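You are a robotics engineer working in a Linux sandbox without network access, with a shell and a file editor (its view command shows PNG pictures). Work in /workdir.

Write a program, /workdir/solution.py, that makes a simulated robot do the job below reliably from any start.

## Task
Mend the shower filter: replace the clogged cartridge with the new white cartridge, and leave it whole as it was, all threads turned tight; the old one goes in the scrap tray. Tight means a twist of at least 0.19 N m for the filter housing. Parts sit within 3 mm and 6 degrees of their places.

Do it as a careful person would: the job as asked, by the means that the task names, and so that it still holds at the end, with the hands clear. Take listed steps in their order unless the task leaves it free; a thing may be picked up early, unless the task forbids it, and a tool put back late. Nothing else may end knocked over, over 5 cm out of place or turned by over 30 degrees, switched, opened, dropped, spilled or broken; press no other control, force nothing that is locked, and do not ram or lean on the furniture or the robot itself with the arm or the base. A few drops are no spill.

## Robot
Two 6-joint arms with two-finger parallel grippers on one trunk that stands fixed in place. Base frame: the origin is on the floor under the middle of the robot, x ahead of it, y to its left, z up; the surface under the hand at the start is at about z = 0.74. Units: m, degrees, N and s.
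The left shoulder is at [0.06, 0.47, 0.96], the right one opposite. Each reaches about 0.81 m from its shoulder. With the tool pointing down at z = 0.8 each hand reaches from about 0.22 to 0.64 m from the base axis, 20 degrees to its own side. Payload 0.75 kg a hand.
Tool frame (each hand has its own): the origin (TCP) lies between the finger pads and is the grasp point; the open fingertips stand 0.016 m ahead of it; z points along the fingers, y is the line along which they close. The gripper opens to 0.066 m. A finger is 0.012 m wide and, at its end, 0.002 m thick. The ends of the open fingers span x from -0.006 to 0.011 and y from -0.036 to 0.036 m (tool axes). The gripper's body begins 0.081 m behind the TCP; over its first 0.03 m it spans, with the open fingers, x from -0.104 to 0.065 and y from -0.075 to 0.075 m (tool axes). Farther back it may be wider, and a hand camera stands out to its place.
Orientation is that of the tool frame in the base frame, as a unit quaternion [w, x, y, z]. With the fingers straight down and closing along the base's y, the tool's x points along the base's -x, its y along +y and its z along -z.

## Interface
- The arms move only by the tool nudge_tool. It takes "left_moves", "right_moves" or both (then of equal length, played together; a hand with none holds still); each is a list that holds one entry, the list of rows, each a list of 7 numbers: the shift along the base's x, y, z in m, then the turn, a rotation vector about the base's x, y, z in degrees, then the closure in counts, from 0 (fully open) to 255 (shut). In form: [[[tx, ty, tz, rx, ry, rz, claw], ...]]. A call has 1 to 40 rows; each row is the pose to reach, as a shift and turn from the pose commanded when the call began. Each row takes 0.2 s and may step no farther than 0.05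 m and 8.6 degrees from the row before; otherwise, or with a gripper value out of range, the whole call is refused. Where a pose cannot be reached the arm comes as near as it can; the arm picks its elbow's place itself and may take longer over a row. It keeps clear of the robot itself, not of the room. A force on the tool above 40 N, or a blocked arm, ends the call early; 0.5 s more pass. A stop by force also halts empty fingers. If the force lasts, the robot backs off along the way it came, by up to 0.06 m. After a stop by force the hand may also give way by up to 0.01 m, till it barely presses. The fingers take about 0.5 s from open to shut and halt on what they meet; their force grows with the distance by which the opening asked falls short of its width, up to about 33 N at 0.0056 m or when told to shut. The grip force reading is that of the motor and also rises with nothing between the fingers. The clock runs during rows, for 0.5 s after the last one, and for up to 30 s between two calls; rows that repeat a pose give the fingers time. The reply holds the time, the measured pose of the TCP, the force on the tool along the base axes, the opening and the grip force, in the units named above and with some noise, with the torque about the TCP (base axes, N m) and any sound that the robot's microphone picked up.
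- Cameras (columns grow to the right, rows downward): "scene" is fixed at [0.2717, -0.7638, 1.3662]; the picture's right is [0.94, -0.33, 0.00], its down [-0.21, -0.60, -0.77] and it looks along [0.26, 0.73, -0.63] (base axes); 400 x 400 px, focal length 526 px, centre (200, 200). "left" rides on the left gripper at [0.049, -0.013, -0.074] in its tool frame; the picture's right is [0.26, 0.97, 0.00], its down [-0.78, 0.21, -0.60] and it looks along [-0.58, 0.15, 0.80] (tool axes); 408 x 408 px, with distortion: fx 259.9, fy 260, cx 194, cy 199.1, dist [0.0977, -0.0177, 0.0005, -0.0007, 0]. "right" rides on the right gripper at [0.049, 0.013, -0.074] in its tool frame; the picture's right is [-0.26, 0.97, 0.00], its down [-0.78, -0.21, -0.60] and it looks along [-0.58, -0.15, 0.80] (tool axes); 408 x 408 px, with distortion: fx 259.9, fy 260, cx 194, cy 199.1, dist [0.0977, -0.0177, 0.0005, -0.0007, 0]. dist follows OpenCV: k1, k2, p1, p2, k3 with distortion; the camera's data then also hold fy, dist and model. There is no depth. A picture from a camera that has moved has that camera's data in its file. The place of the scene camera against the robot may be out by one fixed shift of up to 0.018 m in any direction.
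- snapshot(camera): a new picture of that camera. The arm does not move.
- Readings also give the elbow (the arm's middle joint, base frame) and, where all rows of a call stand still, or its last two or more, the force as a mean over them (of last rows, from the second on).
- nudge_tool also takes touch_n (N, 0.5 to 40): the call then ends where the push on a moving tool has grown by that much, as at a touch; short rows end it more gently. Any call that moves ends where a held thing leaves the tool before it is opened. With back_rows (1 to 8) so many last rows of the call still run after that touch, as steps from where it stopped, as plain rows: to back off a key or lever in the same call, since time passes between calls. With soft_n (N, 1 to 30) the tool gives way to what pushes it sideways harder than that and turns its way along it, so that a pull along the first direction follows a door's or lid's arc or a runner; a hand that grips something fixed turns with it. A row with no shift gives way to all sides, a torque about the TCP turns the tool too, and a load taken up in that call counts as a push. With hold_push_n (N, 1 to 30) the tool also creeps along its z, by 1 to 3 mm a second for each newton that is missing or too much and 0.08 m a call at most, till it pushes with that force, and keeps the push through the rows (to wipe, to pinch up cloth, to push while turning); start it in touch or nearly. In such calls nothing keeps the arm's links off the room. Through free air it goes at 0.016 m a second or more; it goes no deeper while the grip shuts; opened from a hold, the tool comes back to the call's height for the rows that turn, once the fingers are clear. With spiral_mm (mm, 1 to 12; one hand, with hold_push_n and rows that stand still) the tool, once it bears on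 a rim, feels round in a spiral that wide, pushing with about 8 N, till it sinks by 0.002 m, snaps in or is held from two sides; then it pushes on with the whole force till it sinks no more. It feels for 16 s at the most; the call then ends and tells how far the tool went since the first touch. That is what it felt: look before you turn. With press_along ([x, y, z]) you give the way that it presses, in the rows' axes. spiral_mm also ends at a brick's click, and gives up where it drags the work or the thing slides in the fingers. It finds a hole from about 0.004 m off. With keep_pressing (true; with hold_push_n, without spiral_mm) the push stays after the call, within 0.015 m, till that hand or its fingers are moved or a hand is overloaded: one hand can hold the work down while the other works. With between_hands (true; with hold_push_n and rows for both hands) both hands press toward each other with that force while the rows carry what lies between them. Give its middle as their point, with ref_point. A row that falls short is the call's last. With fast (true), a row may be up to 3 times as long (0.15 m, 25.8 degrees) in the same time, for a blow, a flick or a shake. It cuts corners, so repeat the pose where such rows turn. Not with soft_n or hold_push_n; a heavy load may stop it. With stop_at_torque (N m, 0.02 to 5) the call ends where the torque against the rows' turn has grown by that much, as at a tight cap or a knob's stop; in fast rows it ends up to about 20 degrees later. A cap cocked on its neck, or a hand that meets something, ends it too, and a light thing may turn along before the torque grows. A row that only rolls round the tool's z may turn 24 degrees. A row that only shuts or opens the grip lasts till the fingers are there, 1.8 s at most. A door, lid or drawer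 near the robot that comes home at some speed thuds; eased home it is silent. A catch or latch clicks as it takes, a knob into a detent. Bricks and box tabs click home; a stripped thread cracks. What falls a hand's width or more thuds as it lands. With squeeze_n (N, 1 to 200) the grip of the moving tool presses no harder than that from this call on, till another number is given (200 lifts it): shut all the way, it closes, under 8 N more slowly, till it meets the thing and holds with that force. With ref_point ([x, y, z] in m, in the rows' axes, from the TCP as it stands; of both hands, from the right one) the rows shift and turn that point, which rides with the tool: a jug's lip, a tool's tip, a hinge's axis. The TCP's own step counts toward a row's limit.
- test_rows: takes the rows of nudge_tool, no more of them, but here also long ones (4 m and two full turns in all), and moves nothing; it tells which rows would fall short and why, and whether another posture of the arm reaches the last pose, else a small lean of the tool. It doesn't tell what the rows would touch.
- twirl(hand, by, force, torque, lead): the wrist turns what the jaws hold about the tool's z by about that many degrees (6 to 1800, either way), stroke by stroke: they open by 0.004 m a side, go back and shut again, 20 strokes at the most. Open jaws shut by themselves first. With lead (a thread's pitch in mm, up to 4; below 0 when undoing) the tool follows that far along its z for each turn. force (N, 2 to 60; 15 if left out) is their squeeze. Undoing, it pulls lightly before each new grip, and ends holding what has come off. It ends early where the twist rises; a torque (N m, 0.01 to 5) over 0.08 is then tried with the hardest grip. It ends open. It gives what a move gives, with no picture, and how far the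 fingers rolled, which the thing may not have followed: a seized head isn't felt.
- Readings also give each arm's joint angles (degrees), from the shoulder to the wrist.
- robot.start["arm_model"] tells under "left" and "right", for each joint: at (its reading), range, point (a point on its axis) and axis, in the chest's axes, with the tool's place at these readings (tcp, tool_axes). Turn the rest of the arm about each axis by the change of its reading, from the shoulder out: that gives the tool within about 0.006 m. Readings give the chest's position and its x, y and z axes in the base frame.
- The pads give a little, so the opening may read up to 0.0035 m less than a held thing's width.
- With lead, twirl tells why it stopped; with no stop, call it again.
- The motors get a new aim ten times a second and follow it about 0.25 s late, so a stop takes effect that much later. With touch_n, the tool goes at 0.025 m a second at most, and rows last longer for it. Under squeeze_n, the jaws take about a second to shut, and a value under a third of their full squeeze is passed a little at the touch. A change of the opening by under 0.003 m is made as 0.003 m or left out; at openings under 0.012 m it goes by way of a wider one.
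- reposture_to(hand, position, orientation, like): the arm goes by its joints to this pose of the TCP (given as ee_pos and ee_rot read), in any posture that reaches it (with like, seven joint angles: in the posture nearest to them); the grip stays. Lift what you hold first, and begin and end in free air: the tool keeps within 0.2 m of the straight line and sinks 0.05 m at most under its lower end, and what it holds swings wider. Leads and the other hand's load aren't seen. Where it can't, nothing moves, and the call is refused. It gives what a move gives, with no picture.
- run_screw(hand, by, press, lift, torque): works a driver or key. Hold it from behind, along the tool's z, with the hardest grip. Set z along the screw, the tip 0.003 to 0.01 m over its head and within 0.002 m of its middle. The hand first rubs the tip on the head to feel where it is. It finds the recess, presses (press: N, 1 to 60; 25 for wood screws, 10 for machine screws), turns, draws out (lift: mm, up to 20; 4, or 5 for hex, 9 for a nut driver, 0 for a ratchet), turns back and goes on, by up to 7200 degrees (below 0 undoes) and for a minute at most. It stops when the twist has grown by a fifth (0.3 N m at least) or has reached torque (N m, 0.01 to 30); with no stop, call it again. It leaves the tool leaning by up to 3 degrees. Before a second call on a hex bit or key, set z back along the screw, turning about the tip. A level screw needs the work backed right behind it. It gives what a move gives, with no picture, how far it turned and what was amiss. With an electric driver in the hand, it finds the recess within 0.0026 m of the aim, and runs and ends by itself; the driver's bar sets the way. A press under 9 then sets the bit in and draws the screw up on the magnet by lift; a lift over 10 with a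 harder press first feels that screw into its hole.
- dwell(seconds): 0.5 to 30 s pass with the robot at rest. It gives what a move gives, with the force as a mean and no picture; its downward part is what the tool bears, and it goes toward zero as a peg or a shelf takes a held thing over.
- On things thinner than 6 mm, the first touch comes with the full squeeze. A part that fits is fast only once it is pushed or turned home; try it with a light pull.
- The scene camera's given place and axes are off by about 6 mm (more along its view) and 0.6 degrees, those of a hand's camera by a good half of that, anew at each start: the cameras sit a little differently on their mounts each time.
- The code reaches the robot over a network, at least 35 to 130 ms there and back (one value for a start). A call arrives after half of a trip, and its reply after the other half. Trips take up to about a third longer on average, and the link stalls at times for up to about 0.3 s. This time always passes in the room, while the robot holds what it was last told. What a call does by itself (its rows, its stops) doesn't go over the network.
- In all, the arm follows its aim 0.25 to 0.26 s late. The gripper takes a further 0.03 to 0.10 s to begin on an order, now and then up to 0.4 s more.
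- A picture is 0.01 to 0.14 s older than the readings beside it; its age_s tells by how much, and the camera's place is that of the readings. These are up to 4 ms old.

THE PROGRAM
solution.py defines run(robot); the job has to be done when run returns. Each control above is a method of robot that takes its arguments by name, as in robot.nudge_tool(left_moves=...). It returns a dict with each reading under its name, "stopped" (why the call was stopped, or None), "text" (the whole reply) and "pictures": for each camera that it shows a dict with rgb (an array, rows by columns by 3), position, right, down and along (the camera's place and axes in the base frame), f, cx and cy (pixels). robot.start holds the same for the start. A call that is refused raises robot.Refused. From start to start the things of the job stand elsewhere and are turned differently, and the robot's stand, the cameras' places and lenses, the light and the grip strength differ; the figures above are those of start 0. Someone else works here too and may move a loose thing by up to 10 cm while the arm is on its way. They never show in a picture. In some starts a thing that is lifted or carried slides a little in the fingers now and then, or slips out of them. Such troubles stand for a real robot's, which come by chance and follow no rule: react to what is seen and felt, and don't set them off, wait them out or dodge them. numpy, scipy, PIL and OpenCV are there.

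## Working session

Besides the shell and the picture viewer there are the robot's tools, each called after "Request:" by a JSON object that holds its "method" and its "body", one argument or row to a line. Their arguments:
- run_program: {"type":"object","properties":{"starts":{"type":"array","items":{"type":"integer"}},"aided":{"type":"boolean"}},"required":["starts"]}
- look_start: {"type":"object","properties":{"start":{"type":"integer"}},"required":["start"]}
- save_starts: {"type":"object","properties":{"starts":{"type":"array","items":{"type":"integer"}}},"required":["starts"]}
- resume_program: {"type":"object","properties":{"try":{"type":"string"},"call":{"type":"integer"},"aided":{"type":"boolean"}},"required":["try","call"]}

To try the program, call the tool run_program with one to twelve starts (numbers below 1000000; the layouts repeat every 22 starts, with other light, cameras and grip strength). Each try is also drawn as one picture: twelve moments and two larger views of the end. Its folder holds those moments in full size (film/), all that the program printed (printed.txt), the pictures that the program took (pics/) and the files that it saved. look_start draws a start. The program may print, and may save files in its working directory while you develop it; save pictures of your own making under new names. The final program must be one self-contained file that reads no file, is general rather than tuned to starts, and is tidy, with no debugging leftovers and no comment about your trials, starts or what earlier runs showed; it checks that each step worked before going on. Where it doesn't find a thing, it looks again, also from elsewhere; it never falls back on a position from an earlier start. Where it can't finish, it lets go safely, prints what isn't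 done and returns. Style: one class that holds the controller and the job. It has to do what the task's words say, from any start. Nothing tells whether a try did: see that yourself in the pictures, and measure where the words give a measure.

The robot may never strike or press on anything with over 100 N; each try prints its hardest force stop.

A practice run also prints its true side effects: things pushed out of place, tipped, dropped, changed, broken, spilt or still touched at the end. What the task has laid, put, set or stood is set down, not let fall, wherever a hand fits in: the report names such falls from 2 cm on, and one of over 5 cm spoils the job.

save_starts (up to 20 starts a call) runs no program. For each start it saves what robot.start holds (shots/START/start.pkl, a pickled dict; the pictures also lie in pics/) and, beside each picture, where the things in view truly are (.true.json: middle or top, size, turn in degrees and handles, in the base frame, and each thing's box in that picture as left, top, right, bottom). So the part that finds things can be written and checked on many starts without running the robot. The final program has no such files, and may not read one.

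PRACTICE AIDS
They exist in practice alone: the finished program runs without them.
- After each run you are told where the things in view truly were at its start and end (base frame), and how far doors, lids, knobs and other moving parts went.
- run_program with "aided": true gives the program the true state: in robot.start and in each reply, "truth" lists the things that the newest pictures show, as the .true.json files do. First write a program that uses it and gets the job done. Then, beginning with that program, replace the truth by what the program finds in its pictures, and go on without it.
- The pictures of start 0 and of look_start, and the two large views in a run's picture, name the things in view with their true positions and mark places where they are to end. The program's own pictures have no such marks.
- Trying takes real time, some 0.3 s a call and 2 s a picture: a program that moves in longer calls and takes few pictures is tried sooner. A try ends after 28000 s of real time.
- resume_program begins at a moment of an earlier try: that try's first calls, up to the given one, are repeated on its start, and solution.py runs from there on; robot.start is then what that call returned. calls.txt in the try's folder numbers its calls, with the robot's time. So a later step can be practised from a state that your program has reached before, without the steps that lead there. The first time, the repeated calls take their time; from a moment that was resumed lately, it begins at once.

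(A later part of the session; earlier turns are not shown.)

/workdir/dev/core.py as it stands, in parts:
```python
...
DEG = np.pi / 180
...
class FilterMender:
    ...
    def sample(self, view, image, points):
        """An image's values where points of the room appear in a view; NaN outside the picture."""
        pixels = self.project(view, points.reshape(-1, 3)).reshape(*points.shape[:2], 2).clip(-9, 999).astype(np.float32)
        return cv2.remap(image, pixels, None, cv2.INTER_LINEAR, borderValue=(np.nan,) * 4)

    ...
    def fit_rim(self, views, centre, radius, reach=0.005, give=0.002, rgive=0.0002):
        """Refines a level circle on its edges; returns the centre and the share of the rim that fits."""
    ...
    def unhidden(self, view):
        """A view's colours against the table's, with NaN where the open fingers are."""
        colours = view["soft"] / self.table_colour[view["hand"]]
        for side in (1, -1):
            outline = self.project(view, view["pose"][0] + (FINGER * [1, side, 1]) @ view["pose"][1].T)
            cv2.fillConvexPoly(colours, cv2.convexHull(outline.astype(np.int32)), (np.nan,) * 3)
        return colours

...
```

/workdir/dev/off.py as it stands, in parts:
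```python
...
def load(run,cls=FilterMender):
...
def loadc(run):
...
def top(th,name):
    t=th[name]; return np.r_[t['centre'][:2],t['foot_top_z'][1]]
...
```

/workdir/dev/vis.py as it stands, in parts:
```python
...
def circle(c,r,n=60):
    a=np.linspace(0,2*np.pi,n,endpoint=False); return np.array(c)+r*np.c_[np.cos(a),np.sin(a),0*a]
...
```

View /workdir/dev/v.png

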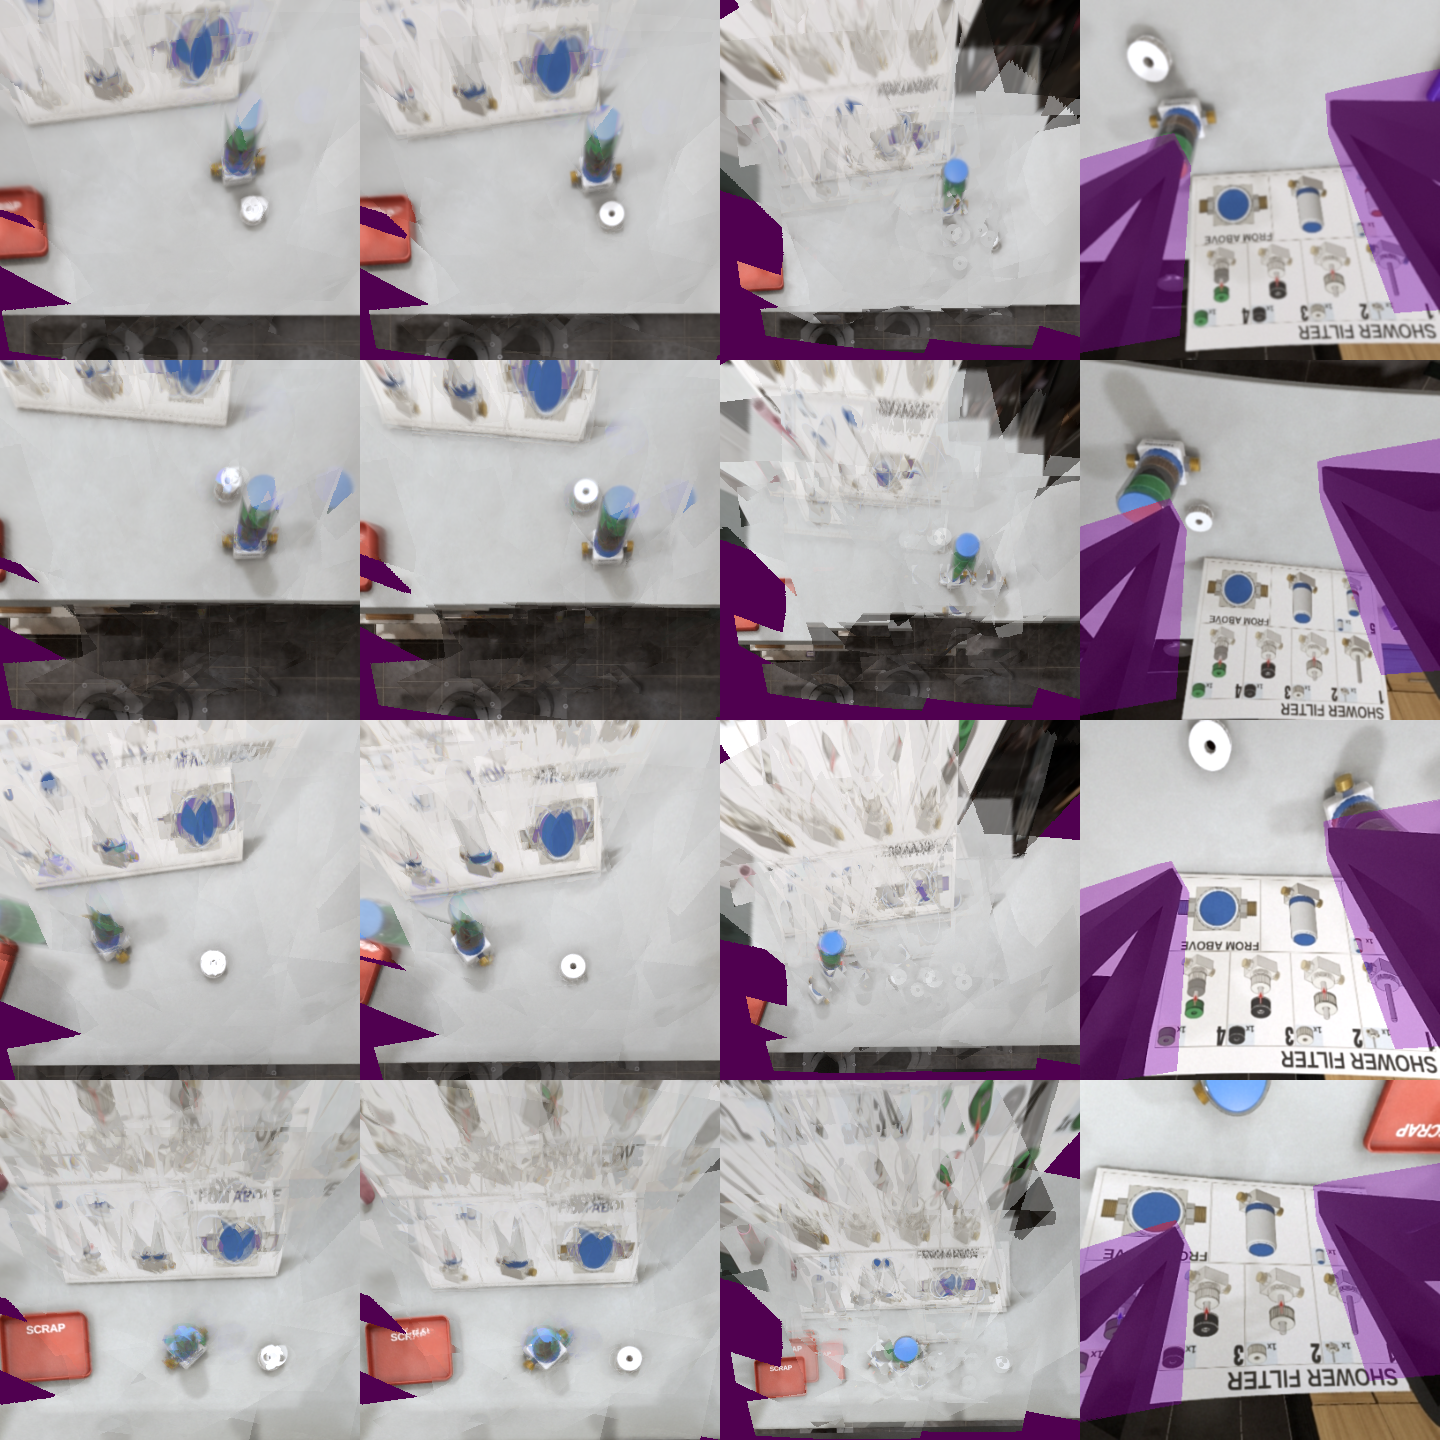

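```bash
cd /workdir/dev && cat >> off.py <<'E'
def notes(run,m=None):
    N=pickle.load(open(f'/workdir/runs/{run}/notes.pkl','rb'))
    for v in N: v['soft']=cv2.GaussianBlur(v['rgb'].astype(np.float32),(0,0),.7)
    return N
E
cat > c10.py <<'E'
from off import *
m,V=loadc('012_start22')
N=notes('013_start22')[:3]+notes('015_start22')+notes('016_start22')
def name(tag):
    k=tag.split('_')[0]; return 'filter housing' if k in('disc','parked','held','housing') else k+' cartridge'
i=0
while i<len(N):
    v=N[i]; grp=[v]
    while i+len(grp)<len(N) and N[i+len(grp)]['tag']==v['tag'] and 'held' not in v['tag']: grp.append(N[i+len(grp)])
    i+=len(grp); n=name(v['tag'])
    if n not in v['truth']: continue
    c0=top(v['truth'],n)+[-.0025,0,.002]
    if len(grp)>1:
        c,q=m.fit_rim(grp,c0,.0238,.004,.005,.002); r=.0238+m.dr
        pts=circle(c,.015,12)[None]; col=np.nanmean([m.sample(w,m.unhidden(w),pts)[0] for w in grp],0)
        print(v['call'],v['tag'],len(grp),((c-c0)*1000).round(1),'q%.2f r%.2f'%(q,r*1000),col.min(0).round(2),col.max(0).round(2))
    else:
        c,q=m.fit_rim(grp,c0,.0238,.004,.00001,.002); print('    ',v['call'],v['tag'],((c-c0)*1000).round(1),'q%.2f r%.2f'%(q,23.8+m.dr*1000))
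v=[w for w in N if w['tag']=='rod'][1]; a=-74*DEG
for s in (1,-1):
    p=np.array([.5625,-.312,.757])+s*np.linspace(.036,.056,11)[:,None]*[np.cos(a),np.sin(a),0]; print(m.sample(v,m.unhidden(v),p[None])[0].T.round(2))
E
python3 c10.py 2>&1 | grep -v Warn
```

```text
62 disc 2 [-0.8 -0.   1.2] q0.52 r23.35 [0.45 0.69 1.06] [0.76 0.93 1.24]
     77 held [ 0.2  1.1 -0. ] q0.56 r23.19
     275 parked [-0.2 -0.8 -0. ] q0.96 r23.56
279 green_rod 2 [-0.4 -0.9  0.5] q0.66 r23.84 [0.59 0.91 0.65] [0.76 1.05 0.83]
     293 green_around [-0.8 -0.7 -0. ] q0.74 r23.65
     297 green_gripped [-0.3 -0.6 -0. ] q0.69 r23.40
     299 green_held [-0.4 -0.5 -0. ] q0.56 r23.21
     301 green_held [-0.8 -0.7 -0. ] q0.57 r23.57
314 green_table 2 [ 1.3 -0.7 -2.5] q0.90 r24.32 [0.53 0.88 0.6 ] [0.77 1.09 0.85]
320 black_rod 2 [-0.7 -0.5  1.5] q0.57 r23.66 [0.34 0.33 0.33] [0.93 0.93 0.97]
     338 black_around [-1.  -0.5 -0. ] q0.61 r23.57
     342 black_gripped [-0.2  0.2 -0. ] q0.58 r23.28
     344 black_held [ 0.1  0.1 -0. ] q0.69 r22.99
     346 black_held [-0.6 -0.3 -0. ] q0.74 r23.14
355 black_table 2 [ 1.1 -0.8 -1.3] q0.73 r24.18 [0.35 0.34 0.34] [0.65 0.64 0.65]
361 clogged_rod 2 [ 0.4 -0.3  0.3] q0.55 r24.05 [0.83 0.64 0.46] [1.04 0.89 0.74]
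     378 clogged_around [ 0.1 -0.1 -0. ] q0.74 r23.77
     382 clogged_gripped [-0.6 -0.3  0. ] q0.58 r23.86
     384 clogged_held [-0.8 -0.6 -0. ] q0.62 r23.61
     386 clogged_held [-1.5 -1.  -0. ] q0.56 r23.46
394 clogged_table 2 [ 0.5 -0.4 -1.5] q0.91 r24.22 [0.76 0.61 0.44] [0.86 0.7  0.53]
409 white_table 3 [-1.1 -0.3 -1.1] q0.81 r24.18 [1.28 1.28 1.31] [1.37 1.38 1.42]
     438 white_held [ 0.2 -0.3 -0. ] q0.68 r23.74
     442 white_over [-0.1 -1.  -0. ] q0.68 r23.61
     450 white_rod [ 0.7 -0.1  0. ] q0.67 r24.04
454 black_table 3 [ 1.1 -0.9 -1.9] q0.68 r24.39 [0.43 0.42 0.42] [0.65 0.63 0.64]
     476 black_held [-0.6  0.  -0. ] q0.68 r22.96
     484 black_over [-0.2 -0.2 -0. ] q0.67 r23.14
     492 black_rod [ 0.4 -0.7  0. ] q0.74 r23.91
496 green_table 3 [ 0.  -0.9 -0. ] q0.65 r24.00 [0.54 0.9  0.62] [0.59 0.94 0.67]
     520 green_held [ 0.1 -0.3 -0. ] q0.58 r23.18
     528 green_over [-0.2 -0.7 -0. ] q0.56 r23.39
536 green_rod 3 [-0.  -0.6 -0.1] q0.68 r23.97 [0.54 0.88 0.61] [0.68 1.01 0.75]
545 parked 2 [-0.8 -0.5  2. ] q0.56 r23.45 [0.44 0.71 1.1 ] [0.71 0.9  1.22]
     566 housing_held [ 0.6 -0.7 -0. ] q0.67 r23.16
592 disc 6 [0.  0.5 0.8] q0.31 r23.46 [0.42 0.65 1.  ] [0.54 0.77 1.13]
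[[0.78 0.78 0.78 0.68 0.59 0.67 0.73 0.79 0.81 0.82 0.89]
 [0.76 0.76 0.75 0.61 0.46 0.51 0.56 0.62 0.63 0.7  0.86]
 [0.75 0.75 0.73 0.53 0.25 0.24 0.26 0.29 0.31 0.51 0.83]]
[[1.05 1.05 0.82 0.69 0.73 0.74 0.75 0.77 0.8  0.89 0.9 ]
 [1.06 1.04 0.73 0.53 0.55 0.57 0.58 0.6  0.7  0.88 0.9 ]
 [1.08 1.05 0.62 0.26 0.26 0.26 0.27 0.29 0.52 0.87 0.9 ]]
```

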